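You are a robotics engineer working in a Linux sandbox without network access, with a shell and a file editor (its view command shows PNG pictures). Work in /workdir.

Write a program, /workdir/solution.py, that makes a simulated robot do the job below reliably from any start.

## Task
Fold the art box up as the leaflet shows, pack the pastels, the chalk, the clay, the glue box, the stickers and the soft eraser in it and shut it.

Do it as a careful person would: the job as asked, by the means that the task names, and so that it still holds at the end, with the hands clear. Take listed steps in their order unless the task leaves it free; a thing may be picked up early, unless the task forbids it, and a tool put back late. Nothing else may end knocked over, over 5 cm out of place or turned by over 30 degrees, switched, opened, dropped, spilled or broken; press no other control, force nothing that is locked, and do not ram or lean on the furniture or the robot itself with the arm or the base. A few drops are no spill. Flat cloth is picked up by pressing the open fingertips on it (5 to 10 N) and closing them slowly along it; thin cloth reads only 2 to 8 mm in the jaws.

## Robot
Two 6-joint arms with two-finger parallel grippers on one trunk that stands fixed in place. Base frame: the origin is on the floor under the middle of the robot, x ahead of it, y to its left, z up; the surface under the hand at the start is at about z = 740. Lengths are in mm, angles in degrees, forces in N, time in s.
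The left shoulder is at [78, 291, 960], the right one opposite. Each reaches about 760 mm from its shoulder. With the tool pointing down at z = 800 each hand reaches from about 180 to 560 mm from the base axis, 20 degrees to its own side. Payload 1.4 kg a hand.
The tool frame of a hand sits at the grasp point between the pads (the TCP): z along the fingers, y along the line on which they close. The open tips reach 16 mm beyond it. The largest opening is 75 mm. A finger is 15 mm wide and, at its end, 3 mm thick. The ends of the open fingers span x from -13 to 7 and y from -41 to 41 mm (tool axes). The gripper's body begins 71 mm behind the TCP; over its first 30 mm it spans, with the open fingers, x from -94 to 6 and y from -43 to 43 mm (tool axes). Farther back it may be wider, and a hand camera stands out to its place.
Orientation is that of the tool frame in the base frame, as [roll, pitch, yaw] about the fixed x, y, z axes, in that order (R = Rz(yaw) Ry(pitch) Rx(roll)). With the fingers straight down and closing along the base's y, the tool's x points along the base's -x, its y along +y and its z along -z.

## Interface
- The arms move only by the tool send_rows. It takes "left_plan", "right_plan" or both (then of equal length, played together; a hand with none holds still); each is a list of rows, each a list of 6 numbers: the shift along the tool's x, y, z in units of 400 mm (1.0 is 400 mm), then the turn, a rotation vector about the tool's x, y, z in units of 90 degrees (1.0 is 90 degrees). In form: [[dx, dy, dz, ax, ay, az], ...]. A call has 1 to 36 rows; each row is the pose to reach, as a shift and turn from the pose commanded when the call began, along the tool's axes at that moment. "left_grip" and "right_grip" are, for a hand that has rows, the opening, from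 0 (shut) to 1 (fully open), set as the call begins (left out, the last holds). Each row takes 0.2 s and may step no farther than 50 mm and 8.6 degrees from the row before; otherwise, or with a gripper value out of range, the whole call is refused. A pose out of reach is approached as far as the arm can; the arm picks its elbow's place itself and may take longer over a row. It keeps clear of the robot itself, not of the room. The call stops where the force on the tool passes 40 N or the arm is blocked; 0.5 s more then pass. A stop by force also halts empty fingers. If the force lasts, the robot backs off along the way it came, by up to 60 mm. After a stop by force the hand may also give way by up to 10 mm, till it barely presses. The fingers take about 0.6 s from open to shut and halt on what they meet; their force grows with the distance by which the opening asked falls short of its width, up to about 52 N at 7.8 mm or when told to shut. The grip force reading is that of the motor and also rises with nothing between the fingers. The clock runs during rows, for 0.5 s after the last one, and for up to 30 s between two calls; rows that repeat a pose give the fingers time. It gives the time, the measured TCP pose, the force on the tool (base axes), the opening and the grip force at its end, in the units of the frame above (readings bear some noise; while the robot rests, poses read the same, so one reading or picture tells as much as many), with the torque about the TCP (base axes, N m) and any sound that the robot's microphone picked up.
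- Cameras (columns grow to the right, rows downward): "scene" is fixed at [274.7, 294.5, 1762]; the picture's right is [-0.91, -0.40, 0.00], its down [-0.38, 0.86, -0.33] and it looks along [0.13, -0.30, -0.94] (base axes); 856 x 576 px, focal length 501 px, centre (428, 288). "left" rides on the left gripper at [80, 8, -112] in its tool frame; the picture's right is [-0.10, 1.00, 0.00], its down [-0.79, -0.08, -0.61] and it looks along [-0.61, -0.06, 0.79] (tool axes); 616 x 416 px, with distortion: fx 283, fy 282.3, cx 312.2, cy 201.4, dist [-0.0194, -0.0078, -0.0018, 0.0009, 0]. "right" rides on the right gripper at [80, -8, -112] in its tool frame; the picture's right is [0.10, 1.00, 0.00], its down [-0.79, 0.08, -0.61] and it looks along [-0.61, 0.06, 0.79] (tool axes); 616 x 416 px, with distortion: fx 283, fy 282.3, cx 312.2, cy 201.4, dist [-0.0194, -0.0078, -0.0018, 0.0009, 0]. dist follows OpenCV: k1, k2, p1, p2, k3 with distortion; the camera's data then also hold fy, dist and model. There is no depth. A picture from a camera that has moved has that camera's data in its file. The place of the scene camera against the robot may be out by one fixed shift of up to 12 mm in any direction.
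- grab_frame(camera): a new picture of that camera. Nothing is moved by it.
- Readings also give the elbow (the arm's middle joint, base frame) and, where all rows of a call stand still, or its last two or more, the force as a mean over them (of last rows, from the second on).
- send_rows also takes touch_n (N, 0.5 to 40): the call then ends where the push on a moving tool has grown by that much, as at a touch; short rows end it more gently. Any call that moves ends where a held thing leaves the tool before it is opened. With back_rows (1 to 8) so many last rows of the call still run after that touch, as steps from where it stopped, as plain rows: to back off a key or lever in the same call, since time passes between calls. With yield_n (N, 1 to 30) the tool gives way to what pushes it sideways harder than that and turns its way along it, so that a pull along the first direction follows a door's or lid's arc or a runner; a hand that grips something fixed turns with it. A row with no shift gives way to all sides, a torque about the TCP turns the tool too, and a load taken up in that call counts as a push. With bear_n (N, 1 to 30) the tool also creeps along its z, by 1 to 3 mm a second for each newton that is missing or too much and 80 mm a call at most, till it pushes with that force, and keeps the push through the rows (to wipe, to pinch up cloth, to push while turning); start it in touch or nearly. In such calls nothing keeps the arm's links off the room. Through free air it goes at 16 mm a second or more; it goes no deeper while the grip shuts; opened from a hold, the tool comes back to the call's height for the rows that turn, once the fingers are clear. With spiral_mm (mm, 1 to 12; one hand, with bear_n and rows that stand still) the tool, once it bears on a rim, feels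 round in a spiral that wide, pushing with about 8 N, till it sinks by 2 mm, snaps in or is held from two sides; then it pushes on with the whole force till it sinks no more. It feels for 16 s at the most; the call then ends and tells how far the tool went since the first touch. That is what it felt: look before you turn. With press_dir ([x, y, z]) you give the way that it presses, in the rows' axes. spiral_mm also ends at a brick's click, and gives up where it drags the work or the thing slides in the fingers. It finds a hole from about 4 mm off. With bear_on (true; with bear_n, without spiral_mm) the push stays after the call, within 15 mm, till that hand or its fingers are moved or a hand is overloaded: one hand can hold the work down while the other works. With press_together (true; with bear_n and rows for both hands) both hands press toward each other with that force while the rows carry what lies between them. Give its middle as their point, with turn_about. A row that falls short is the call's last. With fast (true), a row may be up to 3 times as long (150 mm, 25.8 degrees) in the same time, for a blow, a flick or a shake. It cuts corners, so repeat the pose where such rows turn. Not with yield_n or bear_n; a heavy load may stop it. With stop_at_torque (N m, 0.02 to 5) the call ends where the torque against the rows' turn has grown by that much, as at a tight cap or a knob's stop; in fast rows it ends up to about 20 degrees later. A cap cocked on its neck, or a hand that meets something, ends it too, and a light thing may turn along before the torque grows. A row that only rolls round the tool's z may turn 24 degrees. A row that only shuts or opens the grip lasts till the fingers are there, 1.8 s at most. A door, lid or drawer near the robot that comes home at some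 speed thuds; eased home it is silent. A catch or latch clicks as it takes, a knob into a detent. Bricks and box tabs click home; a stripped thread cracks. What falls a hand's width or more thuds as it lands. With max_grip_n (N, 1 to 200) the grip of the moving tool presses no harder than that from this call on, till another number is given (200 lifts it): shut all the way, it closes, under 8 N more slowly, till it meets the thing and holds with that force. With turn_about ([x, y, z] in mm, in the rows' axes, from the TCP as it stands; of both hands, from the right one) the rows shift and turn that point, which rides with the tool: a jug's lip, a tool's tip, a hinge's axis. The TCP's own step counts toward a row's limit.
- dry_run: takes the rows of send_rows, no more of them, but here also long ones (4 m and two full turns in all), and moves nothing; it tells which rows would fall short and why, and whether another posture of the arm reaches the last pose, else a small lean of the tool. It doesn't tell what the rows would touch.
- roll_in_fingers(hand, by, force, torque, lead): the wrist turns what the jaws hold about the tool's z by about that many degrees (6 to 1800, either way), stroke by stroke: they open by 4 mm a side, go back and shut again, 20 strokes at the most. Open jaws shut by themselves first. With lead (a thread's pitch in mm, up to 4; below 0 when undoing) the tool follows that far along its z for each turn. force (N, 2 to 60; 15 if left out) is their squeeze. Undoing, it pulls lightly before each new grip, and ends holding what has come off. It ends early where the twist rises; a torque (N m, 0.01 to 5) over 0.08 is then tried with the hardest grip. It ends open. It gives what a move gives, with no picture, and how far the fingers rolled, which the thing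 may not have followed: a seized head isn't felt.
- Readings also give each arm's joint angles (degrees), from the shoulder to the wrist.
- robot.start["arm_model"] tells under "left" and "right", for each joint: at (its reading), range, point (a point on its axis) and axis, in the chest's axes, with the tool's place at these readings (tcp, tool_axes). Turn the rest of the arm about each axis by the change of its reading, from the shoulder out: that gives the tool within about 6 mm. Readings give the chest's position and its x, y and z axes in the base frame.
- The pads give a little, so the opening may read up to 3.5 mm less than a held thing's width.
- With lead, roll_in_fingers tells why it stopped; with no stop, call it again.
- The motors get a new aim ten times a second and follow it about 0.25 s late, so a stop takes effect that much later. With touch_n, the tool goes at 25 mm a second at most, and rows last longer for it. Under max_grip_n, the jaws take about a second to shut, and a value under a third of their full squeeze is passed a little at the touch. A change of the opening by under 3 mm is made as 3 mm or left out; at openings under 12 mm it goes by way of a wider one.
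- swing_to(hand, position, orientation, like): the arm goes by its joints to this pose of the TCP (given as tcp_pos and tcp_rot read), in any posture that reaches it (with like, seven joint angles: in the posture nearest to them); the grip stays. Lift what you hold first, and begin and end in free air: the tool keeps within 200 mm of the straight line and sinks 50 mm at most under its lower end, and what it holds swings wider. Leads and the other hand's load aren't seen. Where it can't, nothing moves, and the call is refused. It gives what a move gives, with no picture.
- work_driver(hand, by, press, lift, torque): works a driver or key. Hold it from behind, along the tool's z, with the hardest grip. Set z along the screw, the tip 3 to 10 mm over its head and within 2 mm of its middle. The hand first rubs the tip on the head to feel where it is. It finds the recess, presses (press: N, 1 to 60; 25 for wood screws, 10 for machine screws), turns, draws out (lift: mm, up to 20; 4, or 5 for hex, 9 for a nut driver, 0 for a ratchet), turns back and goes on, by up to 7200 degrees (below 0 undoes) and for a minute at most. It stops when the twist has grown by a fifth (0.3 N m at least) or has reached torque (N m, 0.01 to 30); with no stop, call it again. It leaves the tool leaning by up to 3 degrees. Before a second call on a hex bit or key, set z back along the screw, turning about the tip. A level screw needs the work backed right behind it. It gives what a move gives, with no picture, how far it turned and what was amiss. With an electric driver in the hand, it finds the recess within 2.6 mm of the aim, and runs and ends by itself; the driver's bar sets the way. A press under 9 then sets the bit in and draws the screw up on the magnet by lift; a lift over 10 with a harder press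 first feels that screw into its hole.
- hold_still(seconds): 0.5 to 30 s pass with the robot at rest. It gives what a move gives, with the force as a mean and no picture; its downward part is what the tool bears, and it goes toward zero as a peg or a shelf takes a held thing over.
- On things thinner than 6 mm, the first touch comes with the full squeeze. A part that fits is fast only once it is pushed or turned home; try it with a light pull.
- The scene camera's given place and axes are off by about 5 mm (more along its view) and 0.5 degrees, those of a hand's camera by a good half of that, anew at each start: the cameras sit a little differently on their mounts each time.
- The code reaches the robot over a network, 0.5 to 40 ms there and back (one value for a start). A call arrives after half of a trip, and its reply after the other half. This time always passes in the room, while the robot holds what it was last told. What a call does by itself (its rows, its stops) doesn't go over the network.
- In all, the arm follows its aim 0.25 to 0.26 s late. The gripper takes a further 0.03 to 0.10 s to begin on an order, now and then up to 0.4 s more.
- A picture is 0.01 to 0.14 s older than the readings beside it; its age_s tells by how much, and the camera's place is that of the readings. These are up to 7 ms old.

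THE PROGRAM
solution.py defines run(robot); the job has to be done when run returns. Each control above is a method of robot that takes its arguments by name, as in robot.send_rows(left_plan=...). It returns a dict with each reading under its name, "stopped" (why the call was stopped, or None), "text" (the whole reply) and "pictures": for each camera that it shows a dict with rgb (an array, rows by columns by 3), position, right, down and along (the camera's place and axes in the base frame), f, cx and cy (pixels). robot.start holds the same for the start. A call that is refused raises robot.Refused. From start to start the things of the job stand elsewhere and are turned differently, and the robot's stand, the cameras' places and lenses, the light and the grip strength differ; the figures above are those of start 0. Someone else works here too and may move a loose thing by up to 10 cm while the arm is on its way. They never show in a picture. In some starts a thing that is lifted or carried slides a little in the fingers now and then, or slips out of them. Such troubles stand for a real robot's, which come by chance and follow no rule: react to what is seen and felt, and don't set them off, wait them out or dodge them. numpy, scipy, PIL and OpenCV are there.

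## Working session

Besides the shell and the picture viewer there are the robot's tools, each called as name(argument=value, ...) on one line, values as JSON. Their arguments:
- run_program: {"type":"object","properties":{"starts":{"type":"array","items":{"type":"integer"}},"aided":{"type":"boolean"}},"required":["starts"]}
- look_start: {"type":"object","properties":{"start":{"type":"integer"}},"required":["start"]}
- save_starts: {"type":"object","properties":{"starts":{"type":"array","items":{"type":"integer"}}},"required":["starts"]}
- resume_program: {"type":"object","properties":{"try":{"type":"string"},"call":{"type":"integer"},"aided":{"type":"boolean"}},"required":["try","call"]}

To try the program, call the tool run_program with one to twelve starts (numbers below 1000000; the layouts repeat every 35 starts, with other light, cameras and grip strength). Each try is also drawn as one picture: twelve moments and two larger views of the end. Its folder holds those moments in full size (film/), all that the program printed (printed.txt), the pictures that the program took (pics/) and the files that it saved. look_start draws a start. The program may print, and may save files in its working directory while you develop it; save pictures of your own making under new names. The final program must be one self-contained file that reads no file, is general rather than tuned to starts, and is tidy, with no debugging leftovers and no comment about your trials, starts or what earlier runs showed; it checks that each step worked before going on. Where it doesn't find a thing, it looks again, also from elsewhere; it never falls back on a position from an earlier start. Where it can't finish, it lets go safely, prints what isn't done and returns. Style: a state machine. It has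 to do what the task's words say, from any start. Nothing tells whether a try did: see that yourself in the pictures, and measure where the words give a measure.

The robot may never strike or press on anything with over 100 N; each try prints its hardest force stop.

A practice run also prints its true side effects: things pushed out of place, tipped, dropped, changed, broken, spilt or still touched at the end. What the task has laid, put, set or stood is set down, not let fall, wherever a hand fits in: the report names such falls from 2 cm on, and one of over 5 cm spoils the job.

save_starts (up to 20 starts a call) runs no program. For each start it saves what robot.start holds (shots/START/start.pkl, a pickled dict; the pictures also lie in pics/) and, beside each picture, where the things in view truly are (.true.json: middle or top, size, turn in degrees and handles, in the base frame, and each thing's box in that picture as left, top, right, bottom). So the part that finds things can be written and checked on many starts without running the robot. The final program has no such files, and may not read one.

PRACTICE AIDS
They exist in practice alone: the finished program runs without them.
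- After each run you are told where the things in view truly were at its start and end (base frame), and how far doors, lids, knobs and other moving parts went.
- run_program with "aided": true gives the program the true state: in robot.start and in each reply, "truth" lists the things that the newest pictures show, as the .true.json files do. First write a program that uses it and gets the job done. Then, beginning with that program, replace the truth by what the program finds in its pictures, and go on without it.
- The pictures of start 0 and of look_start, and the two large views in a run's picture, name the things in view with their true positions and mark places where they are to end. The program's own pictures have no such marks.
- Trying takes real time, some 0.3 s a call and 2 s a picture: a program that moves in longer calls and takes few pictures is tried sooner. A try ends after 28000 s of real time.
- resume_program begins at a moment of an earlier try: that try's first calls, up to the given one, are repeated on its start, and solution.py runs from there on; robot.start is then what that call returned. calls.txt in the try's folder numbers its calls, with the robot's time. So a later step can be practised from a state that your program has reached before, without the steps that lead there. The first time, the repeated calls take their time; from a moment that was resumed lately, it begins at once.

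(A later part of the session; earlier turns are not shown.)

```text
truly, at the start (base frame, mm): art box middle [484.0, -66.0, 741.0], turned -27.0 degrees; pastels middle [411.0, 366.0, 748.0], turned -98.0 degrees; art box inside top [485.0, -64.0, 743.0], turned -27.0 degrees; chalk middle [622.0, 353.0, 750.0], turned -157.0 degrees; clay middle [399.0, 245.0, 749.0], turned -18.0 degrees; glue box middle [431.0, -383.0, 750.0], turned 58.0 degrees; stickers middle [698.0, -311.0, 750.0], turned -88.0 degrees; soft eraser middle [597.0, -404.0, 748.0], turned 5.0 degrees; art box left front ear middle [319.0, -109.0, 741.0], turned to -0.0 degrees (shut 90.0, open 0.0); art box left back ear middle [420.0, 92.0, 741.0], turned to 0.0 degrees (shut 90.0, open 0.0); art box wall top middle [420.0, -194.0, 741.0], turned to -0.0 degrees (shut 90.0, open 0.0); art box left side middle [370.0, -8.0, 741.0], turned to 0.0 degrees (shut 90.0, open 0.0); art box front wall middle [434.0, -167.0, 741.0], turned to -0.0 degrees (shut 90.0, open 0.0); art box inner wall middle [407.0, -220.0, 741.0], turned to -0.0 degrees (shut 90.0, open 0.0); art box left lid wing middle [479.0, 188.0, 741.0], turned to 0.0 degrees (shut 90.0, open 0.0); art box back wall middle [535.0, 36.0, 741.0], turned to -0.0 degrees (shut 90.0, open 0.0)
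truly, at the end (base frame, mm): art box inside top [402.0, -60.0, 743.0], turned 9.0 degrees; art box wall top middle [416.0, -144.0, 795.0], turned to 87.7 degrees (shut 90.0, open 0.0); art box front wall middle [416.0, -147.0, 768.0], turned to 89.5 degrees (shut 90.0, open 0.0); art box inner wall middle [415.0, -140.0, 769.0], turned to 91.5 degrees (shut 90.0, open 0.0); art box lid flap middle [414.0, -135.0, 766.0], turned to 85.2 degrees (shut 90.0, open 0.0); art box left side middle [302.0, -78.0, 768.0], turned to 89.7 degrees (shut 90.0, open 0.0); art box left lid wing middle [305.0, -73.0, 770.0], turned to 88.1 degrees (shut 90.0, open 0.0); art box lid middle [401.0, -54.0, 791.0], turned to 94.6 degrees (shut 90.0, open 0.0); art box back wall middle [388.0, 25.0, 768.0], turned to 87.8 degrees (shut 90.0, open 0.0); art box right lid wing middle [498.0, -41.0, 770.0], turned to 88.5 degrees (shut 90.0, open 0.0); art box right side middle [503.0, -45.0, 768.0], turned to 89.7 degrees (shut 90.0, open 0.0)
truly, parts that move: art box left front ear turns from 90 (shut) to 0 (open) degrees: -0 at the start, -78.1 to 144.6 on the way, 89.6 at the end; art box left back ear turns from 90 (shut) to 0 (open) degrees: 0 at the start, -78 to 172 on the way, 89.5 at the end; art box wall top turns from 90 (shut) to 0 (open) degrees: -0 at the start, -0 to 94.1 on the way, 87.7 at the end; art box left side turns from 90 (shut) to 0 (open) degrees: 0 at the start, 0 to 161.1 on the way, 89.7 at the end; art box front wall turns from 90 (shut) to 0 (open) degrees: -0 at the start, -0 to 90.5 on the way, 89.5 at the end; art box inner wall turns from 90 (shut) to 0 (open) degrees: -0 at the start, -0 to 120.3 on the way, 91.5 at the end; art box left lid wing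 turns from 90 (shut) to 0 (open) degrees: 0 at the start, 0 to 149 on the way, 88.1 at the end; art box back wall turns from 90 (shut) to 0 (open) degrees: -0 at the start, -2.1 to 90.5 on the way, 87.8 at the end
The box is folded up, packed and shut.

start 3090: the program ran to its end; ended at 930 s after 536 calls; force stops 0; side effects: none; picture: runs/111_start3090/film.png
truly, at the start (base frame, mm): art box middle [413.0, -158.0, 741.0], turned 36.0 degrees; pastels middle [297.0, 263.0, 748.0], turned 66.0 degrees; art box inside top [412.0, -157.0, 743.0], turned 36.0 degrees; chalk middle [615.0, 295.0, 750.0], turned -178.0 degrees; clay middle [410.0, 275.0, 749.0], turned -19.0 degrees; glue box middle [354.0, -446.0, 750.0], turned -178.0 degrees; stickers middle [443.0, -480.0, 750.0], turned -166.0 degrees; soft eraser middle [526.0, -393.0, 748.0], turned 113.0 degrees; art box lid middle [281.0, 20.0, 741.0], turned to -0.0 degrees (shut 90.0, open 0.0); art box lid flap middle [220.0, 104.0, 741.0], turned to 0.0 degrees (shut 90.0, open 0.0); art box right lid wing middle [374.0, 93.0, 741.0], turned to 0.0 degrees (shut 90.0, open 0.0); art box left side middle [309.0, -234.0, 741.0], turned to 0.0 degrees (shut 90.0, open 0.0); art box left lid wing middle [185.0, -47.0, 741.0], turned to 0.0 degrees (shut 90.0, open 0.0); art box back wall middle [345.0, -67.0, 741.0], turned to -0.0 degrees (shut 90.0, open 0.0); art box left front ear middle [376.0, -325.0, 741.0], turned to -0.0 degrees (shut 90.0, open 0.0); art box left back ear middle [243.0, -143.0, 741.0], turned to 0.0 degrees (shut 90.0, open 0.0)
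truly, at the end (base frame, mm): art box wall top middle [383.0, -121.0, 795.0], turned to 85.6 degrees (shut 90.0, open 0.0); art box front wall middle [384.0, -125.0, 768.0], turned to 89.5 degrees (shut 90.0, open 0.0); art box inner wall middle [382.0, -118.0, 769.0], turned to 93.6 degrees (shut 90.0, open 0.0); art box lid flap middle [382.0, -113.0, 766.0], turned to 85.4 degrees (shut 90.0, open 0.0); art box back wall middle [353.0, 47.0, 768.0], turned to 87.8 degrees (shut 90.0, open 0.0); art box left side middle [268.0, -57.0, 768.0], turned to 89.7 degrees (shut 90.0, open 0.0); art box left lid wing middle [273.0, -52.0, 771.0], turned to 91.2 degrees (shut 90.0, open 0.0); art box lid middle [367.0, -32.0, 791.0], turned to 94.4 degrees (shut 90.0, open 0.0); art box right lid wing middle [464.0, -18.0, 771.0], turned to 88.4 degrees (shut 90.0, open 0.0); art box right side middle [469.0, -21.0, 768.0], turned to 89.7 degrees (shut 90.0, open 0.0); art kit leaflet middle [736.0, -196.0, 873.0], turned -82.0 degrees
truly, parts that move: art box lid turns from 90 (shut) to 0 (open) degrees: -0 at the start, -0.8 to 94.6 on the way, 94.4 at the end; art box lid flap turns from 90 (shut) to 0 (open) degrees: 0 at the start, -0.6 to 148.7 on the way, 85.4 at the end; art box right lid wing turns from 90 (shut) to 0 (open) degrees: 0 at the start, -0.1 to 150.6 on the way, 88.4 at the end; art box left side turns from 90 (shut) to 0 (open) degrees: 0 at the start, 0 to 161.1 on the way, 89.7 at the end; art box left lid wing turns from 90 (shut) to 0 (open) degrees: 0 at the start, 0 to 155.2 on the way, 91.2 at the end; art box back wall turns from 90 (shut) to 0 (open) degrees: -0 at the start, -2 to 90.5 on the way, 87.8 at the end; art box left front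 ear turns from 90 (shut) to 0 (open) degrees: -0 at the start, -77.9 to 144.7 on the way, 89.6 at the end; art box left back ear turns from 90 (shut) to 0 (open) degrees: 0 at the start, -77.9 to 172 on the way, 89.5 at the end
The box is folded up, packed and shut.

start 3091: the program ran to its end; ended at 809 s after 450 calls; force stops 0; side effects: none; picture: runs/111_start3091/film.png
truly, at the start (base frame, mm): art box middle [510.0, -111.0, 741.0], turned -23.0 degrees; pastels middle [383.0, 380.0, 748.0], turned 157.0 degrees; art box inside top [510.0, -110.0, 743.0], turned -23.0 degrees; chalk middle [523.0, 324.0, 750.0], turned 163.0 degrees; clay middle [714.0, 280.0, 749.0], turned 130.0 degrees; glue box middle [399.0, -425.0, 750.0], turned 20.0 degrees; stickers middle [594.0, -390.0, 750.0], turned 37.0 degrees; soft eraser middle [737.0, -361.0, 748.0], turned -50.0 degrees; art box left front ear middle [348.0, -165.0, 741.0], turned to -0.0 degrees (shut 90.0, open 0.0); art box left side middle [392.0, -61.0, 741.0], turned to 0.0 degrees (shut 90.0, open 0.0); art box wall top middle [453.0, -243.0, 741.0], turned to -0.0 degrees (shut 90.0, open 0.0); art box front wall middle [465.0, -216.0, 741.0], turned to -0.0 degrees (shut 90.0, open 0.0); art box inner wall middle [442.0, -270.0, 741.0], turned to -0.0 degrees (shut 90.0, open 0.0); art box left back ear middle [436.0, 42.0, 741.0], turned to 0.0 degrees (shut 90.0, open 0.0); art box right front ear middle [583.0, -265.0, 741.0], turned to -0.0 degrees (shut 90.0, open 0.0); art box back wall middle [554.0, -7.0, 741.0], turned to -0.0 degrees (shut 90.0, open 0.0)
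truly, at the end (base frame, mm): art box wall top middle [411.0, -122.0, 795.0], turned to 84.6 degrees (shut 90.0, open 0.0); art box front wall middle [412.0, -126.0, 768.0], turned to 89.5 degrees (shut 90.0, open 0.0); art box inner wall middle [411.0, -119.0, 769.0], turned to 94.6 degrees (shut 90.0, open 0.0); art box lid flap middle [410.0, -114.0, 767.0], turned to 85.7 degrees (shut 90.0, open 0.0); art box left side middle [297.0, -57.0, 768.0], turned to 89.7 degrees (shut 90.0, open 0.0); art box left lid wing middle [300.0, -52.0, 771.0], turned to 88.1 degrees (shut 90.0, open 0.0); art box back wall middle [383.0, 46.0, 768.0], turned to 87.7 degrees (shut 90.0, open 0.0); art box lid middle [396.0, -33.0, 792.0], turned to 94.1 degrees (shut 90.0, open 0.0); art box right lid wing middle [492.0, -20.0, 771.0], turned to 91.4 degrees (shut 90.0, open 0.0); art box right side middle [498.0, -23.0, 768.0], turned to 89.7 degrees (shut 90.0, open 0.0)
truly, parts that move: art box left front ear turns from 90 (shut) to 0 (open) degrees: -0 at the start, -76.7 to 144.8 on the way, 89.6 at the end; art box left side turns from 90 (shut) to 0 (open) degrees: 0 at the start, 0 to 160.7 on the way, 89.7 at the end; art box wall top turns from 90 (shut) to 0 (open) degrees: -0 at the start, -0 to 92.5 on the way, 84.6 at the end; art box front wall turns from 90 (shut) to 0 (open) degrees: -0 at the start, -0 to 90.5 on the way, 89.5 at the end; art box inner wall turns from 90 (shut) to 0 (open) degrees: -0 at the start, -0 to 119.8 on the way, 94.6 at the end; art box left back ear turns from 90 (shut) to 0 (open) degrees: 0 at the start, -76.7 to 172 on the way, 89.5 at the end; art box right front ear turns from 90 (shut) to 0 (open) degrees: -0 at the start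, -57.7 to 145.9 on the way, 89.6 at the end; art box back wall turns from 90 (shut) to 0 (open) degrees: -0 at the start, -1.9 to 90.5 on the way, 87.7 at the end
The box is folded up, packed and shut.

start 3092: the program ran to its end; ended at 958 s after 524 calls; force stops 0; side effects: none; picture: runs/111_start3092/film.png
truly, at the start (base frame, mm): art box middle [472.0, -49.0, 741.0], turned 26.0 degrees; pastels middle [367.0, 434.0, 748.0], turned 89.0 degrees; art box inside top [471.0, -48.0, 743.0], turned 26.0 degrees; chalk middle [509.0, 328.0, 750.0], turned -125.0 degrees; clay middle [672.0, 400.0, 749.0], turned 109.0 degrees; glue box middle [669.0, -236.0, 750.0], turned -176.0 degrees; stickers middle [702.0, -348.0, 750.0], turned 87.0 degrees; soft eraser middle [531.0, -335.0, 748.0], turned 107.0 degrees; art box left front ear middle [406.0, -206.0, 741.0], turned to -0.0 degrees (shut 90.0, open 0.0); art box left side middle [357.0, -105.0, 741.0], turned to 0.0 degrees (shut 90.0, open 0.0); art box front wall middle [521.0, -151.0, 741.0], turned to -0.0 degrees (shut 90.0, open 0.0); art box left back ear middle [308.0, -4.0, 741.0], turned to 0.0 degrees (shut 90.0, open 0.0); art box wall top middle [534.0, -178.0, 741.0], turned to -0.0 degrees (shut 90.0, open 0.0); art box inner wall middle [547.0, -205.0, 741.0], turned to -0.0 degrees (shut 90.0, open 0.0); art box back wall middle [423.0, 53.0, 741.0], turned to -0.0 degrees (shut 90.0, open 0.0); art box left lid wing middle [268.0, 102.0, 741.0], turned to 0.0 degrees (shut 90.0, open 0.0)
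truly, at the end (base frame, mm): art box middle [375.0, -46.0, 741.0], turned 9.0 degrees; art box wall top middle [388.0, -129.0, 795.0], turned to 88.4 degrees (shut 90.0, open 0.0); art box front wall middle [389.0, -132.0, 768.0], turned to 89.5 degrees (shut 90.0, open 0.0); art box inner wall middle [388.0, -125.0, 769.0], turned to 90.9 degrees (shut 90.0, open 0.0); art box lid flap middle [387.0, -121.0, 768.0], turned to 85.8 degrees (shut 90.0, open 0.0); art box left side middle [275.0, -63.0, 768.0], turned to 89.8 degrees (shut 90.0, open 0.0); art box left lid wing middle [278.0, -58.0, 771.0], turned to 88.5 degrees (shut 90.0, open 0.0); art box lid middle [374.0, -40.0, 792.0], turned to 94.0 degrees (shut 90.0, open 0.0); art box back wall middle [361.0, 40.0, 768.0], turned to 87.7 degrees (shut 90.0, open 0.0); art box right lid wing middle [470.0, -27.0, 771.0], turned to 91.0 degrees (shut 90.0, open 0.0); art box right side middle [475.0, -30.0, 768.0], turned to 89.7 degrees (shut 90.0, open 0.0)
truly, parts that move: art box left front ear turns from 90 (shut) to 0 (open) degrees: -0 at the start, -78.4 to 145.1 on the way, 89.6 at the end; art box left side turns from 90 (shut) to 0 (open) degrees: 0 at the start, 0 to 161.2 on the way, 89.8 at the end; art box front wall turns from 90 (shut) to 0 (open) degrees: -0 at the start, -0 to 90.5 on the way, 89.5 at the end; art box left back ear turns from 90 (shut) to 0 (open) degrees: 0 at the start, -78.3 to 172 on the way, 89.5 at the end; art box wall top turns from 90 (shut) to 0 (open) degrees: -0 at the start, -0 to 97.4 on the way, 88.4 at the end; art box inner wall turns from 90 (shut) to 0 (open) degrees: -0 at the start, -0 to 120.1 on the way, 90.9 at the end; art box back wall turns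 from 90 (shut) to 0 (open) degrees: -0 at the start, -2.1 to 90.5 on the way, 87.7 at the end; art box left lid wing turns from 90 (shut) to 0 (open) degrees: 0 at the start, 0 to 150.7 on the way, 88.5 at the end
The box is folded up, packed and shut.

start 3093: the program ran to its end; ended at 1000 s after 576 calls; force stops 0; side effects: none; picture: runs/111_start3093/film.png
truly, at the start (base frame, mm): art box middle [450.0, -109.0, 741.0], turned 6.0 degrees; pastels middle [441.0, 440.0, 748.0], turned -10.0 degrees; art box inside top [450.0, -108.0, 743.0], turned 6.0 degrees; chalk middle [491.0, 299.0, 750.0], turned 139.0 degrees; clay middle [621.0, 215.0, 749.0], turned -49.0 degrees; glue box middle [431.0, -386.0, 750.0], turned 53.0 degrees; stickers middle [711.0, -451.0, 750.0], turned 41.0 degrees; soft eraser middle [645.0, -360.0, 748.0], turned 78.0 degrees; art box left side middle [322.0, -122.0, 741.0], turned to 0.0 degrees (shut 90.0, open 0.0); art box left front ear middle [334.0, -234.0, 741.0], turned to -0.0 degrees (shut 90.0, open 0.0); art box left back ear middle [312.0, -10.0, 741.0], turned to 0.0 degrees (shut 90.0, open 0.0); art box front wall middle [461.0, -222.0, 741.0], turned to -0.0 degrees (shut 90.0, open 0.0); art box back wall middle [439.0, 3.0, 741.0], turned to -0.0 degrees (shut 90.0, open 0.0); art box wall top middle [464.0, -252.0, 741.0], turned to -0.0 degrees (shut 90.0, open 0.0); art box inner wall middle [467.0, -281.0, 741.0], turned to -0.0 degrees (shut 90.0, open 0.0); art box lid flap middle [418.0, 214.0, 741.0], turned to 0.0 degrees (shut 90.0, open 0.0)
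truly, at the end (base frame, mm): art box left front ear middle [340.0, -156.0, 768.0], turned to 89.6 degrees (shut 90.0, open 0.0); art box wall top middle [411.0, -144.0, 795.0], turned to 90.4 degrees (shut 90.0, open 0.0); art box front wall middle [411.0, -147.0, 768.0], turned to 89.5 degrees (shut 90.0, open 0.0); art box inner wall middle [410.0, -140.0, 768.0], turned to 88.9 degrees (shut 90.0, open 0.0); art box lid flap middle [409.0, -135.0, 766.0], turned to 85.2 degrees (shut 90.0, open 0.0); art box left side middle [297.0, -78.0, 768.0], turned to 90.0 degrees (shut 90.0, open 0.0); art box left lid wing middle [300.0, -73.0, 770.0], turned to 88.1 degrees (shut 90.0, open 0.0); art box lid middle [396.0, -54.0, 791.0], turned to 94.6 degrees (shut 90.0, open 0.0); art box back wall middle [382.0, 25.0, 768.0], turned to 87.8 degrees (shut 90.0, open 0.0); art box left back ear middle [312.0, 9.0, 768.0], turned to 89.5 degrees (shut 90.0, open 0.0); art box right side middle [497.0, -44.0, 768.0], turned to 89.7 degrees (shut 90.0, open 0.0)
truly, parts that move: art box left side turns from 90 (shut) to 0 (open) degrees: 0 at the start, -0.1 to 161 on the way, 90 at the end; art box left front ear turns from 90 (shut) to 0 (open) degrees: -0 at the start, -77.8 to 144.7 on the way, 89.6 at the end; art box left back ear turns from 90 (shut) to 0 (open) degrees: 0 at the start, -77.7 to 172 on the way, 89.5 at the end; art box front wall turns from 90 (shut) to 0 (open) degrees: -0 at the start, -0 to 90.5 on the way, 89.5 at the end; art box back wall turns from 90 (shut) to 0 (open) degrees: -0 at the start, -2 to 90.5 on the way, 87.8 at the end; art box wall top turns from 90 (shut) to 0 (open) degrees: -0 at the start, -0 to 97.5 on the way, 90.4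 at the end; art box inner wall turns from 90 (shut) to 0 (open) degrees: -0 at the start, -0 to 119.9 on the way, 88.9 at the end; art box lid flap turns from 90 (shut) to 0 (open) degrees: 0 at the start, -0.6 to 149.1 on the way, 85.2 at the end
The box is folded up, packed and shut.
```

View /workdir/runs/111_start3083/film.png

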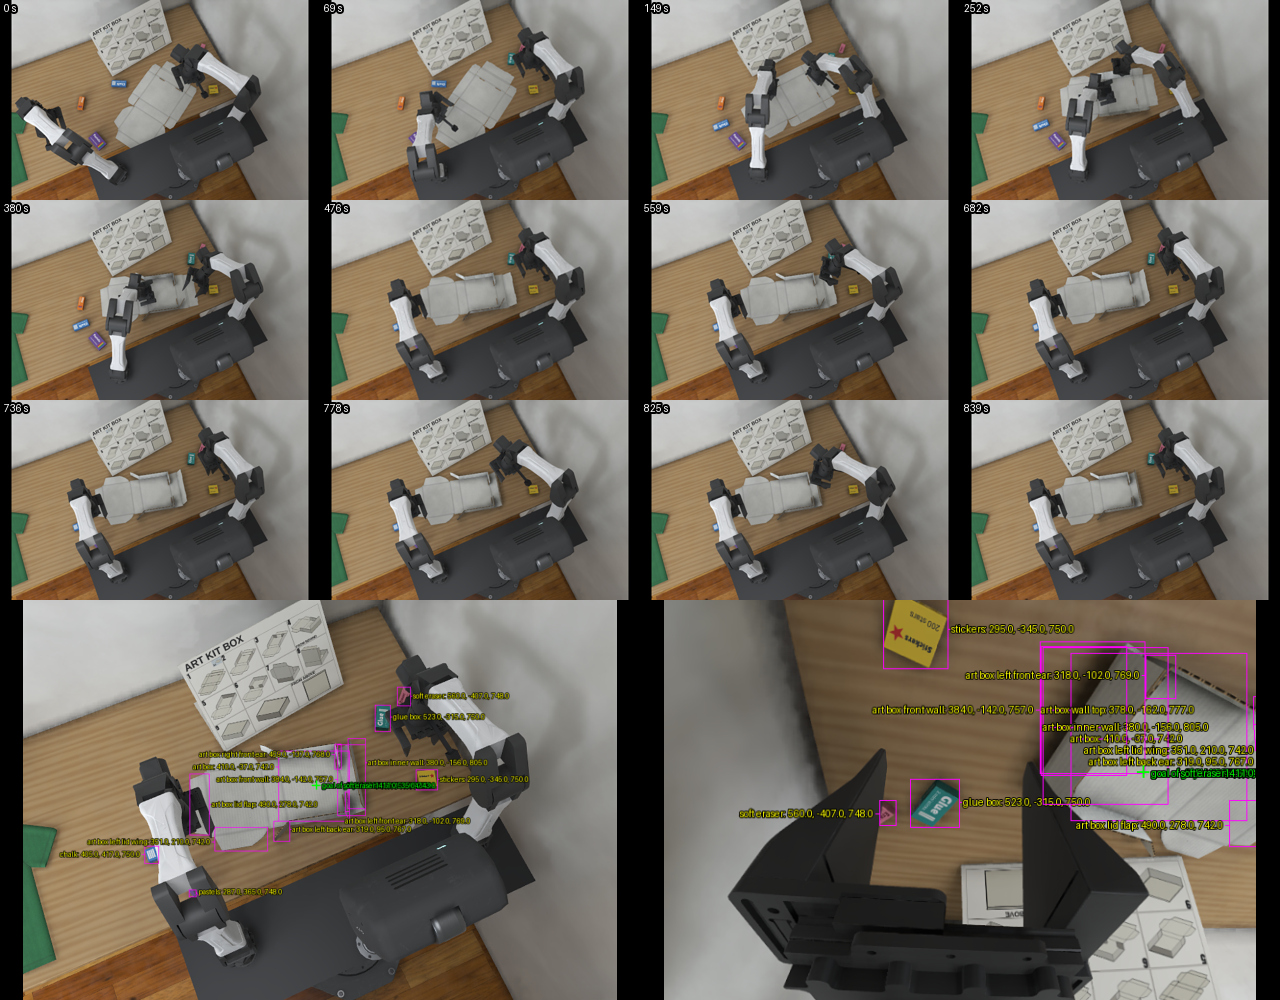

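```bash
cd /workdir && wc -l src/*.py && ls dev && ls runs/111_start3083 && cat runs/111_start3084/printed.txt && sed -n 1,5p runs/111_start3083/calls.txt
```

```text
   147 src/a_math.py
   133 src/b_arm.py
    96 src/c_box.py
   141 src/d_view.py
   245 src/e_track.py
   241 src/e_where.py
   257 src/f_body.py
   337 src/h_moves.py
   251 src/i_survey.py
   520 src/j_work.py
   558 src/k_job.py
  2926 total
__pycache__
all.py
base.py
brief.py
build.py
c1.py
cast.py
ck.py
coll.py
core.py
e1.py
e10.py
e11.py
e12.py
e13.py
e14.py
e15.py
e16.py
e17.py
e18.py
e19.py
e2.py
e20.py
e21.py
e22.py
e3.py
e4.py
e5.py
e6.py
e7.py
e8.py
e9.py
ed.py
fake.py
g.sh
geo.py
harness.py
harness2.py
job.py
l.sh
leaf.py
leaf2.py
lib.py
log.txt
map.py
mk.py
mk2.py
mock.py
mont.py
mot.py
ov.py
p1.py
p_.py
plan.py
q1.py
q10.py
q11.py
q12.py
q13.py
q14.py
q15.py
q16.py
q17.py
q18.py
q19.py
q2.py
q20.py
q21.py
q22.py
q23.py
q24.py
q3.py
q30.py
q31.py
q32.py
q33.py
q34.py
q35.py
q36.py
q37.py
q4.py
q40.py
q41.py
q42.py
q43.py
q44.py
q45.py
q46.py
q47.py
q5.py
q6.py
q7.py
q8.py
q9.py
rec.py
rv.py
save.sh
shots.py
show.py
sv.py
sv2.py
t.sh
t1.py
t10.py
t11.py
t12.py
t13.py
t14.py
t15.py
t16.py
t2.py
t3.py
t4.py
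t5.py
t6.py
t7.py
t8.py
t9.py
tb.py
tb2.py
tb3.py
th.py
top.py
top2.py
treg.py
usex.sh
v1.py
v10.py
v11.py
v12.py
v13.py
v14.py
v2.py
v3.py
v4.py
v5.py
v6.py
v7.py
v8.py
v9.py
ver.py
ver2.py
wrapl.py
x.py
calls.txt
film
film.png
pics
printed.txt
solution.py
Not done: the box is not folded up, nothing is packed and it is not shut.
1 0.8 s swing_to
2 1.5 s swing_to
3 3.9 s send_rows
4 6.1 s send_rows
5 6.1 s grab_frame
```

```bash
cd /workdir && cat src/k_job.py
```

```text
# ---------------------------------------------------------------- the job

WORK_PLACE, PACKING_PLACE = on_table(408, -50, -20), on_table(380, -20, 10)  # where both arms reach best
NEARLY = np.array([30, 7])  # how near the blank has to be drawn to a place

# what each thing is to lie on, or where it is to lie in the box (x, y, yaw)
PACKING = {'pastels': (-35, 30, 0), 'chalk': 'pastels', 'clay': (-35, -35, 0), 'glue box': (49, 0, 90),
           'stickers': 'glue box', 'soft eraser': 'clay'}

SIDES = dict(near=(0, 110), far=(0, 110))
FRONT_EARS = dict(far_front_ear=(-60, 120), near_front_ear=(-60, 120))
BACK_EARS = dict(near_back_ear=(-60, 120), far_back_ear=(-60, 120))
FRONT = dict(front=(0, 95), top=(0, 90), inner=(0, 100))
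LID = dict(back=(0, 92), lid=(0, 95), flap=(-10, 110), near_wing=(0, 110), far_wing=(0, 110))

# For each state: how often it may be entered, the state to go on with after trouble in it, the creases that
# have to be measured again then, and what is left undone if the job ends in it.
State = namedtuple('State', 'patience fallback creases undone')
UNFOLDED, UNSHUT = 'the box is not folded up, nothing is packed and it is not shut', 'the box is not shut'
STATES = {
    'survey': State(4, 'survey', {}, UNFOLDED),
    'plan_work': State(5, 'plan_work', {}, UNFOLDED),
    'drag_blank': State(14, 'plan_work', {}, UNFOLDED),
    'hook_side': State(5, 'drag_blank', SIDES, UNFOLDED),
    'carry_blank': State(5, 'drag_blank', SIDES, UNFOLDED),
    'raise_sides': State(10, 'raise_sides', SIDES, UNFOLDED),
    'front_ears': State(16, 'front_ears', FRONT_EARS, UNFOLDED),
    'raise_front': State(6, 'front_ears', {'front': (0, 80), **FRONT_EARS}, UNFOLDED),
    'roll_front': State(4, 'roll_front', FRONT, UNFOLDED),
    'lock_front': State(4, 'roll_front', FRONT, UNFOLDED),
    'back_ears': State(10, 'back_ears', BACK_EARS, UNFOLDED),
    'raise_lid': State(4, 'raise_lid', LID, UNFOLDED),
    'fold_wings': State(20, 'fold_wings', LID, UNFOLDED),
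    'fold_flap': State(8, 'fold_flap', LID, UNFOLDED),
    'set_box': State(9, 'set_box', LID, UNSHUT),
    'pack': State(28, 'pack', {}, UNSHUT),
    'lower_lid': State(6, 'fold_wings', LID, UNSHUT),
    'tuck_flap': State(4, 'check_lid', LID, UNSHUT),
    'press_lid': State(4, 'check_lid', LID, UNSHUT),
    'check_lid': State(10, 'check_lid', LID, UNSHUT),
    'recover': State(20, None, {}, None),
}


class Job(Mover):
    """The job as a state machine: each state is a method that gives the name of the next."""
    stops = None  # the places to which the blank is still to be drawn; it is hooked at the last
    place = along = None  # where the tray is made, and where its front wall is hooked
    box_set = False  # whether the box is in its best place for the things as they lie
    filled = False  # whether all things are packed
    closing = None  # the left hand's path for shutting the lid

    def __init__(self, robot):
        super().__init__(robot)
        self.visits, self.working = Counter(), 'survey'

    def step(self, state):
        """Runs a state and gives the next one, or None at the end."""
        self.visits[state] += 1
        self.working = self.working if state == 'recover' else state
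        if self.visits[state] > STATES[state].patience:
            return self.give_up()
        try:
            return getattr(self, state)()
        except Exception as trouble:
            print(f'{state}: {trouble}')
            return 'recover'

    def free_hands(self):
        self.hold, self.pressing = None, False
        loads = [self.let_go(arm) for arm in (self.right, self.left)]
        for arm in (self.right, self.left, self.right):
            with contextlib.suppress(NoWay):
                self.rest(arm)
        return [load.name for load in loads if load]

    def recover(self):
        """Frees the hands after trouble and looks how things stand."""
        state, dropped = STATES[self.working], self.free_hands()
        if self.working == 'survey':
            self.reset(1)
            return 'survey'
        try:
            self.look(2.5 * ON_TABLE, **state.creases)
        except Lost:
            self.seek_box()
            self.look(2.5 * ON_TABLE, **state.creases)
        if state.creases:
            self.inspect(self.left if self.locked else self.right, **state.creases)
        for name in dropped:
            self.find_again(name, looks=2)
        return state.fallback

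    def give_up(self):
            self.free_hands()
        print(f'Not done: {STATES[self.working].undone}.')
        if STATES[self.working].undone == UNSHUT and self.unpacked():
            print(f'Not packed: {", ".join(self.unpacked())}.')

    def in_the_way(self, floors, margin=14):
        """The things that the box would meet in these places."""
        rim = rim_of(placed(self.box))[::3]
        rim = np.vstack([app(floor, rim) for floor in floors])
        return [name for name in THINGS if name in self.blocks and self.blocks[name].room(rim, 0).min() < margin]

    def passing(self, stops):
        """The places through which the blank passes on its way by some stops."""
        return [blend(a, b, part) for a, b in zip([self.box.floor] + stops, stops) for part in np.linspace(0, 1, 7)[1:]]

    def can_drag(self, stops):
        there = copy.copy(self)
        with contextlib.suppress(NoWay):
            for stop in stops:
                for _ in range(3):
                    if (gap(there.box.floor, stop) > NEARLY).any():
                        there.box = there.box.but(there.plan_drag(stop)[0][-1])
            return (gap(there.box.floor, stops[-1]) <= NEARLY).all()
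        return False

    def plan_stops(self, start):
        """The stops on the blank's way to where it is hooked, with a detour if that spares moving a thing."""
        here, rim = self.box.floor, rim_of(placed(self.box))[::3]
        detours = [pose(blend(here, start, 0.5)[:3, 3] + [x, y, 0], blend(here, start, turn)[:3, :3])
                   for x, y in itertools.product(range(-100, 101, 25), range(-120, 121, 40)) for turn in (0.25, 0.5, 0.75, 1)]
        detours = [T for T in detours if self.table.depth(app(T, [0, 50, 0])) > 50 and self.table.room(app(T, rim), 0).min() > 10]

        def cost(stops):
            met = [self.blocks[name] for margin in (5, 22) for name in self.in_the_way(self.passing(stops), margin)]
            bother = sum(60 + min(stretch(arm, block.pose[:3, 3]) for arm in (self.left, self.right)) for block in met)
            return bother + sum(120 + gap(a, b) @ [1, 3] for a, b in zip([here] + stops, stops))

        routes = sorted([[start]] + [[T, start] for T in detours], key=cost)
        return next((stops for stops in routes[:8] if len(stops) == 1 or self.can_drag(stops)), [start])

    def work_places(self, along):
        """The places (worth, pose, things in the way, along) for making the tray, with its front hooked at along."""
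        table, choices = self.table, tray_ways(along)
        places = np.array([on_table(*p) for p in itertools.product(range(370, 476, 15), range(-194, 63, 16), range(-40, 1, 5))])
        slack = self.left.solve(places[:, None] @ np.array(carry_path(np.eye(4), np.eye(4))))[1].min(1)
        for ways in choices:
            places, slack = places[slack > 2], slack[slack > 2]
            slack = np.minimum(slack, np.max([self.right.solve(places[:, None] @ poses_of(way.path))[1].min(1) for way in ways], 0))
        rim = rim_of(placed(self.box))[::3]
        for place, worth in zip(places[slack > 2], np.minimum(slack[slack > 2], 7)):
            dragged = np.vstack([app(blend(self.box.floor, place, part), rim) for part in (0.25, 0.5, 0.75, 1)])
            room = min(table.room(dragged[-len(rim):], -10).min(),
                       table.depth(app(place, [(-10, -87, 0), (-10, 87, 0), (along - 20, -215, 0)])).min())
            overhang = max(-table.depth(app(place, [(-101, -87, 0), (-101, 87, 0)])).min(), 0)
            if room > 12:
                rooms = {name: block.room(dragged, 0).min() for name, block in self.blocks.items() if name in THINGS}
                crowded = {name for name in rooms if rooms[name] < 22}.union(self.cramping(place, along))
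                room = min([room, 36] + [rooms[name] for name in rooms if name not in crowded])
                tight = max(270 - app(place, [-101, -87, 0])[0], 0) + max(45 - table.depth(app(place, [0, 84, 0])), 0) / 2
                worth += room / 6 - overhang / 10 - tight / 2 - along / 30 - gap(place, WORK_PLACE) @ [0.04, 0.2] - 4 * len(crowded)
                yield worth, place, crowded, along

    def cramping(self, place, along):
        """The things that would be in the right hand's way as it makes the tray at a place."""
        low = low_sweep(along)
        return [name for name in THINGS if name in self.blocks and self.blocks[name].room(app(place, low[:, :3]), low[:, 3]).min() < 14]

    def plan_work(self):
        """Chooses where the blank is to be hooked and where the tray is to be made, and clears that place."""
        for arm in (self.left, self.right):
            self.rest(arm)
            self.grip(arm, OPEN)
        places = sorted((option for along in FRONT_HOOKS for option in self.work_places(along)), key=lambda option: -option[0])
        for _, self.place, crowded, self.along in places[:120]:
            cleared = copy.copy(self)
            cleared.box = self.box.but(self.place)
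            cleared.blocks = {name: block for name, block in self.blocks.items() if name not in crowded}
            if all(cleared.best_way(self.right, ways) for ways in tray_ways(self.along)[::-1]):
                ease, start = max(cleared.hooking_places(), key=lambda pair: pair[0])
                if ease > -np.inf:
                    self.stops = self.plan_stops(start)
                    names = [name for name in THINGS if name in self.in_the_way(self.passing(self.stops), 22) + self.in_the_way([self.place], 10) + self.cramping(self.place, self.along)]
                    self.log('work', self.place[:2, 3], round(yaw_of(self.place)), [(*T[:2, 3].round().astype(int).tolist(), round(yaw_of(T))) for T in self.stops], crowded, names, self.along)
                    self.clear_away(names)
                    return 'drag_blank'
        raise Trouble('there is no room to fold the box')

    def clear_away(self, names, floors=()):
        """Puts things aside, out of the box's way through these places and to its work place."""
        floors = [self.box.floor, *floors, *self.passing(self.stops), self.place, self.place @ pose([0, -70, 0])]
        boxes = [self.box.but(floor) for floor in floors]
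        while names:
            name, *names = sorted(names, key=lambda name: not self.plan_move(name, self.free_spots(name, boxes)))
            self.park(name, boxes)

    def off_edge(self, point, margin):
        """Whether a fingertip that hooks card at a point comes down well on the table or else well beside it."""
        return abs(self.table.depth(point) - 5) > margin

    def hooking(self, floor, margin):
        """How easily the hands can take the blank up at a place and carry it to the work place; -inf if not at all."""
        there = copy.copy(self)
        there.box = self.box.but(floor)
        if (self.off_edge(app(floor, SIDE_EDGE[:3, 3]), margin) and there.room_for(there.box) > -8
                and there.margin(self.left, carry_path(floor, self.place), 20, skip=[*PANELS, 'partner']).min() > 2):
            return (there.best_way(self.right, far_press_ways()) or [-np.inf])[0]
        return -np.inf

    def hooking_places(self):
        """The places (worth, pose) for hooking the blank: near the work place, with room for its lid to swing."""
        rim = rim_of(placed(self.box))
        for shift, turn in itertools.product(range(-36, 49, 12), (0, 5, 10)):
            floor = pose(shift * self.table.pose[:3, 0]) @ self.place @ pose([0, 0, 0], Rz(turn))
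            tight = max(55 - self.table.room(app(floor, rim), 0).min(), 0)
            yield self.hooking(floor, 23) - abs(shift) / 8 - turn / 4 - tight / 6, floor

    def creased(self):
        """Whether both sides stand far enough off the table for a finger to raise them."""
        return self.box.angles['far'] > 8 and self.box.angles['near'] > 40

    def drag_blank(self):
        """Draws the flat blank to where it is to be hooked."""
        for arm in (self.left, self.right):
            self.rest(arm)
        self.look(2.5 * ON_TABLE)
        if self.creased():
            return 'raise_sides'
        if (gap(self.box.floor, self.stops[-1]) < NEARLY).all() and self.hooking(self.box.floor, 11) > -np.inf:
            self.stops = self.stops[-1:]
            return 'hook_side'
        if len(self.stops) > 1 and (gap(self.box.floor, self.stops[0]) < NEARLY).all():
            self.stops.pop(0)
        floors, poses = self.plan_drag(self.stops[0])
        self.log('drag', len(floors), len(poses), floors[-1][:2, 3].round(), round(yaw_of(floors[-1])))
        if self.in_the_way(floors[1:], 5):
            self.clear_away(self.in_the_way(floors[1:], 5), floors)
        else:
            self.drag_box(floors, poses, min(7 + self.visits['drag_blank'], 12))
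        return 'drag_blank'

    def hook_side(self):
        """The right hand holds the far side down; the left turns the blank up by the near side, which creases both."""
        left, right = self.left, self.right
        self.hold_down(right, self.choose(right, far_press_ways()).path, 0)
        if self.box.angles['near'] < 50:
            self.hook(left, SIDE_HOOK)
            self.go({left: left.pose @ CENTRING}, {left: 0}, stride=5, wait=4, max_grip_n=200)
        else:
            self.slip_over(left, self.box['near'] @ SIDE_GRIP)
            self.grip(left, 0, max_grip_n=200)
            self.follow(left, [Box(about_far(turn), {'near': angle})['near'] @ SIDE_GRIP for turn, angle in ((10, 48), (23, 26))], stride=10)
        self.rep('side', left)
        if left.opening < 1:
            raise Trouble('the near side is not in the jaws')
        grip = inv(self.box.floor) @ left.pose
        self.follow(left, [turned_up(grip, turn) for turn in (7, 14, 21, 27)], wait=1)
        self.follow(left, [turned_up(grip, turn) for turn in (21, 14, 9)])
        self.lift_off(right, 30)
        flat = self.box.but(far=22, near=25)
        self.box = flat.but(flat.floor @ about_far(30))
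        self.rest(right)
        self.box = flat
        return 'carry_blank'

    def carry_blank(self):
        """Sets the blank down in its place and folds the near side over."""
        left, ends = self.left, (self.box.floor, self.place @ pose([-9, 0, 0]))
        path = carry_path(*ends)
        self.go({left: path[0]})
        self.go({left: path[1:5] + [up(path[5], 20)]}, turn=5)
        self.go({left: path[5]}, stride=4, wait=1)
        self.rep('landed', left)
        path = carry_path(*ends, np.clip(left.pose[2, 3] - path[5][2, 3] - 4, 0, 15))
< truncated lines 271-276 >
..., OPEN)
        self.inspect(self.right, 2.5 * ON_TABLE, near=(30, 90), far=(0, 40))
        return 'raise_sides' if self.creased() else 'drag_blank'

    def hold_tray(self):
        """Holds the floor down, after putting aside any thing that has been moved into the way."""
        names = list(self.strays.intersection(self.cramping(self.place, self.along) + self.in_the_way([self.place], 10)))
        self.strays = frozenset()
        if names:
            self.free_hands()
            self.clear_away(names)
        self.hold_floor(self.place)

    def raise_sides(self):
        self.hold_tray()
        side = next((side for side in ('far', 'near') if self.box.angles[side] < 80), None)
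        if side is None:
            return 'front_ears'
        way, back = side_push_paths(self.box, side)
        self.approach(self.right, way, 40)
        self.follow(self.right, way[1], wait=1)
        self.follow(self.right, way[2:], stride=8, wait=2)
        self.follow(self.right, back, stride=8)
        self.box = self.box.but(**{side: 89, side + '_front_ear': -38, side + '_back_ear': -38})
        self.inspect(self.right, **{side: (20, 110), side + '_front_ear': (-60, 10)})
        return 'raise_sides'

    def front_ears(self):
        self.hold_tray()
        ear = next((ear for ear in ('far_front_ear', 'near_front_ear') if self.box.angles[ear] < 72), None)
        if ear is None:
            return 'raise_front'
        self.fold(self.right, ear, ear_ways(self.box, ear), dwell=30)
        self.inspect(self.right, **{ear: (-40, 120)})
        return 'front_ears'

    def raise_front(self):
        self.hold_tray()
        paths = [front_hook_path(along) for along in sorted((-30, *FRONT_HOOKS), key=lambda along: abs(along - self.along))
                 if self.off_edge(app(self.box.floor, [along - 5, -203, 0]), 12)]
        paths = [path for path in paths if self.margin(self.right, self.box.floor @ poses_of(path), HOOK_OPENING).min() > 0]
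        path = paths[(self.visits['raise_front'] - 1) % len(paths)] if paths else front_hook_path(self.along)
        self.hook(self.right, path)
        self.follow(self.right, [pose(shift) @ path[-1].pose for shift in ([0, -25, 0], [0, -50, 40])], stride=10)
        self.box = self.box.but(front=44)
        self.inspect(self.right, front=(0, 80))
        return 'roll_front' if self.box.angles['front'] > 25 else 'raise_front'

    def roll_front(self):
        self.hold_tray()
        right, paths = self.right, roll_paths(self.box)
        self.approach(right, paths[0][0], 60)
        self.follow(right, paths[0][0][1])
        self.follow(right, paths[0][0][2:], stride=10)
        for path, opening in paths[1:]:
            self.follow(right, path, opening, stride=8)
        return 'lock_front'

    def press_wall(self, y, force):
        """Presses on top of the doubled wall with the shut fingers."""
        self.follow(self.right, clamp_step(-10, y=y), 0, wait=3)
        self.follow(self.right, [clamp_step(-2, 0, push, y) for push in (4, force)], stride=8, wait=2)
        self.rep('pressed', self.right)
        self.follow(self.right, [clamp_step(-2, y=y), clamp_step(-10, y=y)])

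    def lock_front(self):
        """Squeezes the inner wall upright, so that its tabs find their slots, and presses them home.

        They click a little before they are right down, so a second press comes over the inner wall itself.
        """
        right, self.heard = self.right, ''
        self.follow(right, [clamp_step(29, -13, 3, -78), clamp_step(29, -5, 3, -81)], 0, turn=2, wait=2, max_grip_n=200)
        if not 6 < right.opening < 14:
            raise Trouble('the inner wall has not rolled over')
        self.follow(right, clamp_step(29), 0, turn=3, wait=4, max_grip_n=6)
        self.follow(right, clamp_step(36, 0, 14), stride=6, wait=1)
        self.rep('slid', right)
        y = app(inv(self.box.floor) @ right.pose, TIP)[1] + 1
        self.follow(right, clamp_step(36, 0, 8), 16, wait=4, max_grip_n=200)
        self.follow(right, [clamp_step(30, y=y - 1), clamp_step(-12, y=y)], wait=1)
        self.press_wall(y, 25)
        self.press_wall(y + 4, 25)
        if self.heard.count('click') < 2:
            self.press_wall(y + 4, 32)
        self.follow(right, clamp_step(-50, y=y + 4))
        self.box = self.box.but(front=90, top=90, inner=90, near=90, far=90, near_front_ear=90, far_front_ear=90)
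        if 'click' not in self.heard:
            raise Trouble('the tabs have not clicked home')
        self.locked = True
        return 'back_ears'

    def back_ears(self):
        self.hold_front()
        ear = next((ear for ear in ('near_back_ear', 'far_back_ear') if self.box.angles[ear] < 75), None)
        if ear is None:
            return 'raise_lid'
        self.sweep(self.left, self.choose(self.left, sweep_ways(self.box, ear)))
        self.box = self.box.but(**{ear: 92})
        self.inspect(self.left, **{ear: (-40, 120)})
        return 'back_ears'

    def raise_lid(self):
        """Creases the back wall; the box is tilted for that if the flap lies on the table."""
        self.hold_front()
        box = placed(self.box)
        start = box if box.angles['flap'] > 40 else box.but(tilted(box.floor, 14), back=-3)
        courses = [(-abs(flap) / 10, course(start, dict(back=92, flap=flap), dict(back=30, flap=0), box.floor))
                   for flap in (0, -10, 10)]
        self.fold(self.left, 'flap', [fold_way('flap', grip, *c) for grip in FLAP_GRIPS for c in courses])
        self.inspect(self.left, back=(0, 60))
        return 'fold_wings' if self.box.angles['back'] > 15 else 'raise_lid'

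    def fold_wings(self):
        self.hold_front()
        wing = next((wing for wing in ('near_wing', 'far_wing') if self.box.angles[wing] < 81), None)
        if wing is None:
            return 'fold_flap'
        box, way = placed(self.box), 1 if wing == 'far_wing' else -1
        grips = [pinch(36, 48 * way, slant * way, camera) for slant in (45, 60, 80) for camera in (1, -1)]
        courses = [(end / 10 - 6 * (end < 157) - abs(last - 40) / 10,
                    course(box, {'back': last, 'flap': -12 * (end > 150), wing: end}, {'back': 30, 'flap': 0, wing: let_go_at(end)}))
                   for last in (25, 47, 70) for end in ((157, 110, 90) if box.angles[wing] < 40 else (157, 152))]
        self.fold(self.left, wing, [fold_way(wing, grip, *c) for grip in grips for c in courses], dwell=30)
        self.inspect(self.left, back=(0, 60), **{wing: (0, 110)})
        return 'fold_wings'

    def fold_flap(self):
        self.hold_front()
        courses = [((end - 150) / 3 + last / 10, course(placed(self.box), dict(back=last, flap=end), dict(back=30, flap=let_go_at(end))))
                   for end in (150, 140, 130, 120) for last in (10, 20, 35)]
        self.fold(self.left, 'flap', [fold_way('flap', grip, *c) for grip in FLAP_GRIPS for c in courses])
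        self.inspect(self.left, back=(0, 60), flap=(0, 110))
        return 'set_box' if self.box.angles['flap'] > 55 else 'fold_flap'

    def set_box(self):
        """Slides the box, with what is in it, to where both hands reach into it and it can be shut."""
        if self.filled:
            return 'lower_lid'
        self.rest(self.left)
        self.hold_front()
        back = inv(self.box.floor)
        contents = {name: self.blocks.pop(name) for name in THINGS if name in self.blocks and self.box.holds(self.blocks[name])}
        try:
            self.choose(self.left, closing_ways(self.box), PACKING_PLACE)
        finally:
            self.blocks.update({name: Block(self.box.floor @ back @ block.pose, block.size) for name, block in contents.items()})
        self.box_set = True
        return 'pack'

    def slots(self, name, spare=False):
        """The places (worth, pose) in the box for a thing: its own, or else (and with spare) any that is free."""
        block, slot, floor = self.blocks[name], PACKING[name], self.box.floor @ pose([0, 0, CARD / 2])
        others = {key: other for key, other in self.blocks.items() if key != name and key in THINGS}
        tops = {key: other.pose @ pose([0, 0, other.size[2] / 2]) for key, other in others.items()
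                if self.packed(key) and lies_flat(other, self.things(but=key))}
        own = [tops[slot]] if slot in tops else [] if slot in THINGS else [floor @ pose([*slot[:2], 0], Rz(slot[2]))]
        grid = itertools.product(range(-70, 71, 10), range(-50, 61, 10), (0, 90))
        anywhere = [*tops.values(), *(floor @ pose([x, y, 0], Rz(yaw)) for x, y, yaw in grid)]
        for bases, clearance in (([] if spare else own, 3), (anywhere, 12), (anywhere, 3)):
            laid = [Block(base @ pose([0, 0, block.size[2] / 2]), block.size) for base in bases]
            free = [spot.pose for spot in laid if self.inside(spot, 4) and all(
                other.room(spot.outline(), 0).min() > (3 if other.top() < spot.bottom() + 2 else clearance) for other in others.values())]
            if free:
                break
        return [(-sum(gap(T, base)[0] for base in own) / 10, T @ pose(R=Rz(yaw)))
                for T in free[::len(free) // 30 + 1] for yaw in range(0, 360, 90 if name == 'stickers' else 180)]

    def inside(self, block, margin=0):
        """Whether a thing lies in the box, under its rim and clear of where the wings and the flap go.

        With a margin it is clear of the back ears, too.
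        """
        corners = app(inv(self.box.floor), block.corners())
        return ((corners > [margin - 94, margin - 74, -5]) & (corners < [94 - margin, 87 - 3 * margin, 49])).all()

    def packed(self, name):
        """Whether a thing is in the box; one that lies aslant has to be well down in it."""
        block = self.blocks.get(name)
        return block is not None and self.inside(block) and (lies_flat(block, self.things(but=name)) or block.top() < TABLE + 36)

    def unpacked(self):
        return [] if self.filled else [name for name in PACKING if not self.packed(name)]

    def pack(self):
        """Packs one thing: if there is one, one that can be picked up as it lies."""
        self.release_front()
        self.look()
        for name in THINGS.keys() - self.blocks.keys():
            with contextlib.suppress(Trouble):
                self.find_again(name)
        names = [name for name in self.unpacked() if name in self.blocks]
        if not self.unpacked():
            self.filled, self.blocks = True, {'table': self.table}
            return 'lower_lid'
        if not names:
            return self.give_up()
        ready = [name for name in names if PACKING[name] not in names]
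        options = [(name, self.slots(name)) for name in ready]
        if not any(self.plan_move(*option) for option in options):
            if not self.box_set and self.visits['set_box'] < 5 and any(map(self.can_lift, ready)):
                return 'set_box'
            options += [(name, self.slots(name, spare=True)) for name in ready]
        self.box_set = False
        for name, slots in sorted(options, key=lambda option: not self.plan_move(*option)):
            if self.move_thing(name, slots):
                return 'pack'
        self.park(names[self.visits['pack'] % len(names)], [self.box, self.box.but(PACKING_PLACE)])
        return 'pack'

    def lower_lid(self):
        """Pushes the lid over till its wings are in the box and its flap lies on the right hand's inner finger."""
        left, right, raised = self.left, self.right, 2 + len(LID_RAISING)
        self.rest(left)
        self.hold_front()
        self.inspect(left, back=(0, 60))
        if self.box.angles['back'] < 15:
            return 'raise_lid'
        self.closing = path = self.choose(left, closing_ways(self.box)).path
        self.approach(left, path, 0)
        self.follow(left, path[1], wait=1)
        self.follow(left, path[2:raised], stride=12, wait=20)
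        self.grip(right, HORN_OPENING)
        self.hold, horn = None, horn_step(HORN_LEANS[0], 8, 1.5, 5)
        self.follow(right, [clamp_step(12), horn_step(HORN_LEANS[0], 6), horn], stride=8, wait=1)
        self.follow_both(path[raised:raised + len(LID_LOWERING)], horn, stride=8, wait=1)
        self.box = self.box.but(back=90, lid=62)
        self.look(back=(60, 92), lid=(20, 95))
        if self.box.angles['lid'] < 54:
            raise Trouble('the lid does not come down')
        return 'tuck_flap'

    def tuck_flap(self):
        """Stands the shoehorn up, so that the flap slides down it into the box as the lid is pushed on."""
        self.follow(self.right, [horn_step(lean) for lean in HORN_LEANS], turn=4, wait=1)
        self.follow(self.left, self.closing[-1 - len(LID_TUCKING):-1], stride=5, wait=2)
        self.box = self.box.but(lid=82, flap=100)
        self.look(lid=(45, 95))
        self.rep('tucked', self.left)
        if self.box.angles['lid'] < 74:
            raise Trouble('the flap does not go in')
        return 'press_lid'

    def press_lid(self):
        """Draws the shoehorn out and presses the lid home."""
        left, (far, steep) = self.left, HORN_LEANS
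        T, out = inv(self.box.floor) @ left.pose, horn_step(far).pose
        home = up(T, 55 - app(T, TIP)[2])
        self.follow_both(Step(up(T, -8), (0, 0, -7)), [horn_step((far + steep) / 2), out, out @ pose([0, 0, -35])],
                         {self.right: HORN_OPENING + 5}, stride=8, turn=6)
        self.rep('out', left)
        self.follow(left, Step(home, (0, 0, -9)), stride=6, wait=25)
        self.rep('pressed', left)
        self.box = self.box.but(lid=90, flap=90)
        self.follow(left, [home, up(home, 15)], stride=3)
        self.lift_off(left)
        return 'check_lid'

    def check_lid(self):
        """Looks whether the lid stays shut with the hands clear, and presses it again if it stands ajar."""
        self.inspect((self.left, self.right)[self.visits['check_lid'] % 2], back=(0, 92), lid=(0, 100))
        for arm in (self.right, self.left):
            self.rest(arm)
        self.box = seek_open_lid(self.box, self.views + [self.see(self.scene)])
        ajar = 180 - self.box.angles['back'] - self.box.angles['lid']
        if ajar < 4:
            print('The box is folded up, packed and shut.')
            return None
        if ajar > 17:
            self.inspect(self.left, **LID)
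            return 'fold_wings'
        spot = app(self.box.but(back=88, lid=94)['lid'], [130, 0, -CARD / 2])
        options = [(arm, pokes(arm, [spot], *stance)[0]) for stance in STANCES for arm in (self.left, self.right)]
        arm, T = max(options, key=lambda option: min(self.margin(option[0], [option[1], up(option[1], 60)], 0).min(), 10))
        self.travel(arm, up(T, 60), 0)
        self.go({arm: [up(T, 30), T, Step(T, 12 * DOWN)]}, stride=5, wait=25)
        self.go({arm: [T, up(T, 15), up(T, 60)]}, stride=3)
        return 'check_lid'


def run(robot):
    job, state = Job(robot), 'survey'
    while state:
        state = job.step(state)
```

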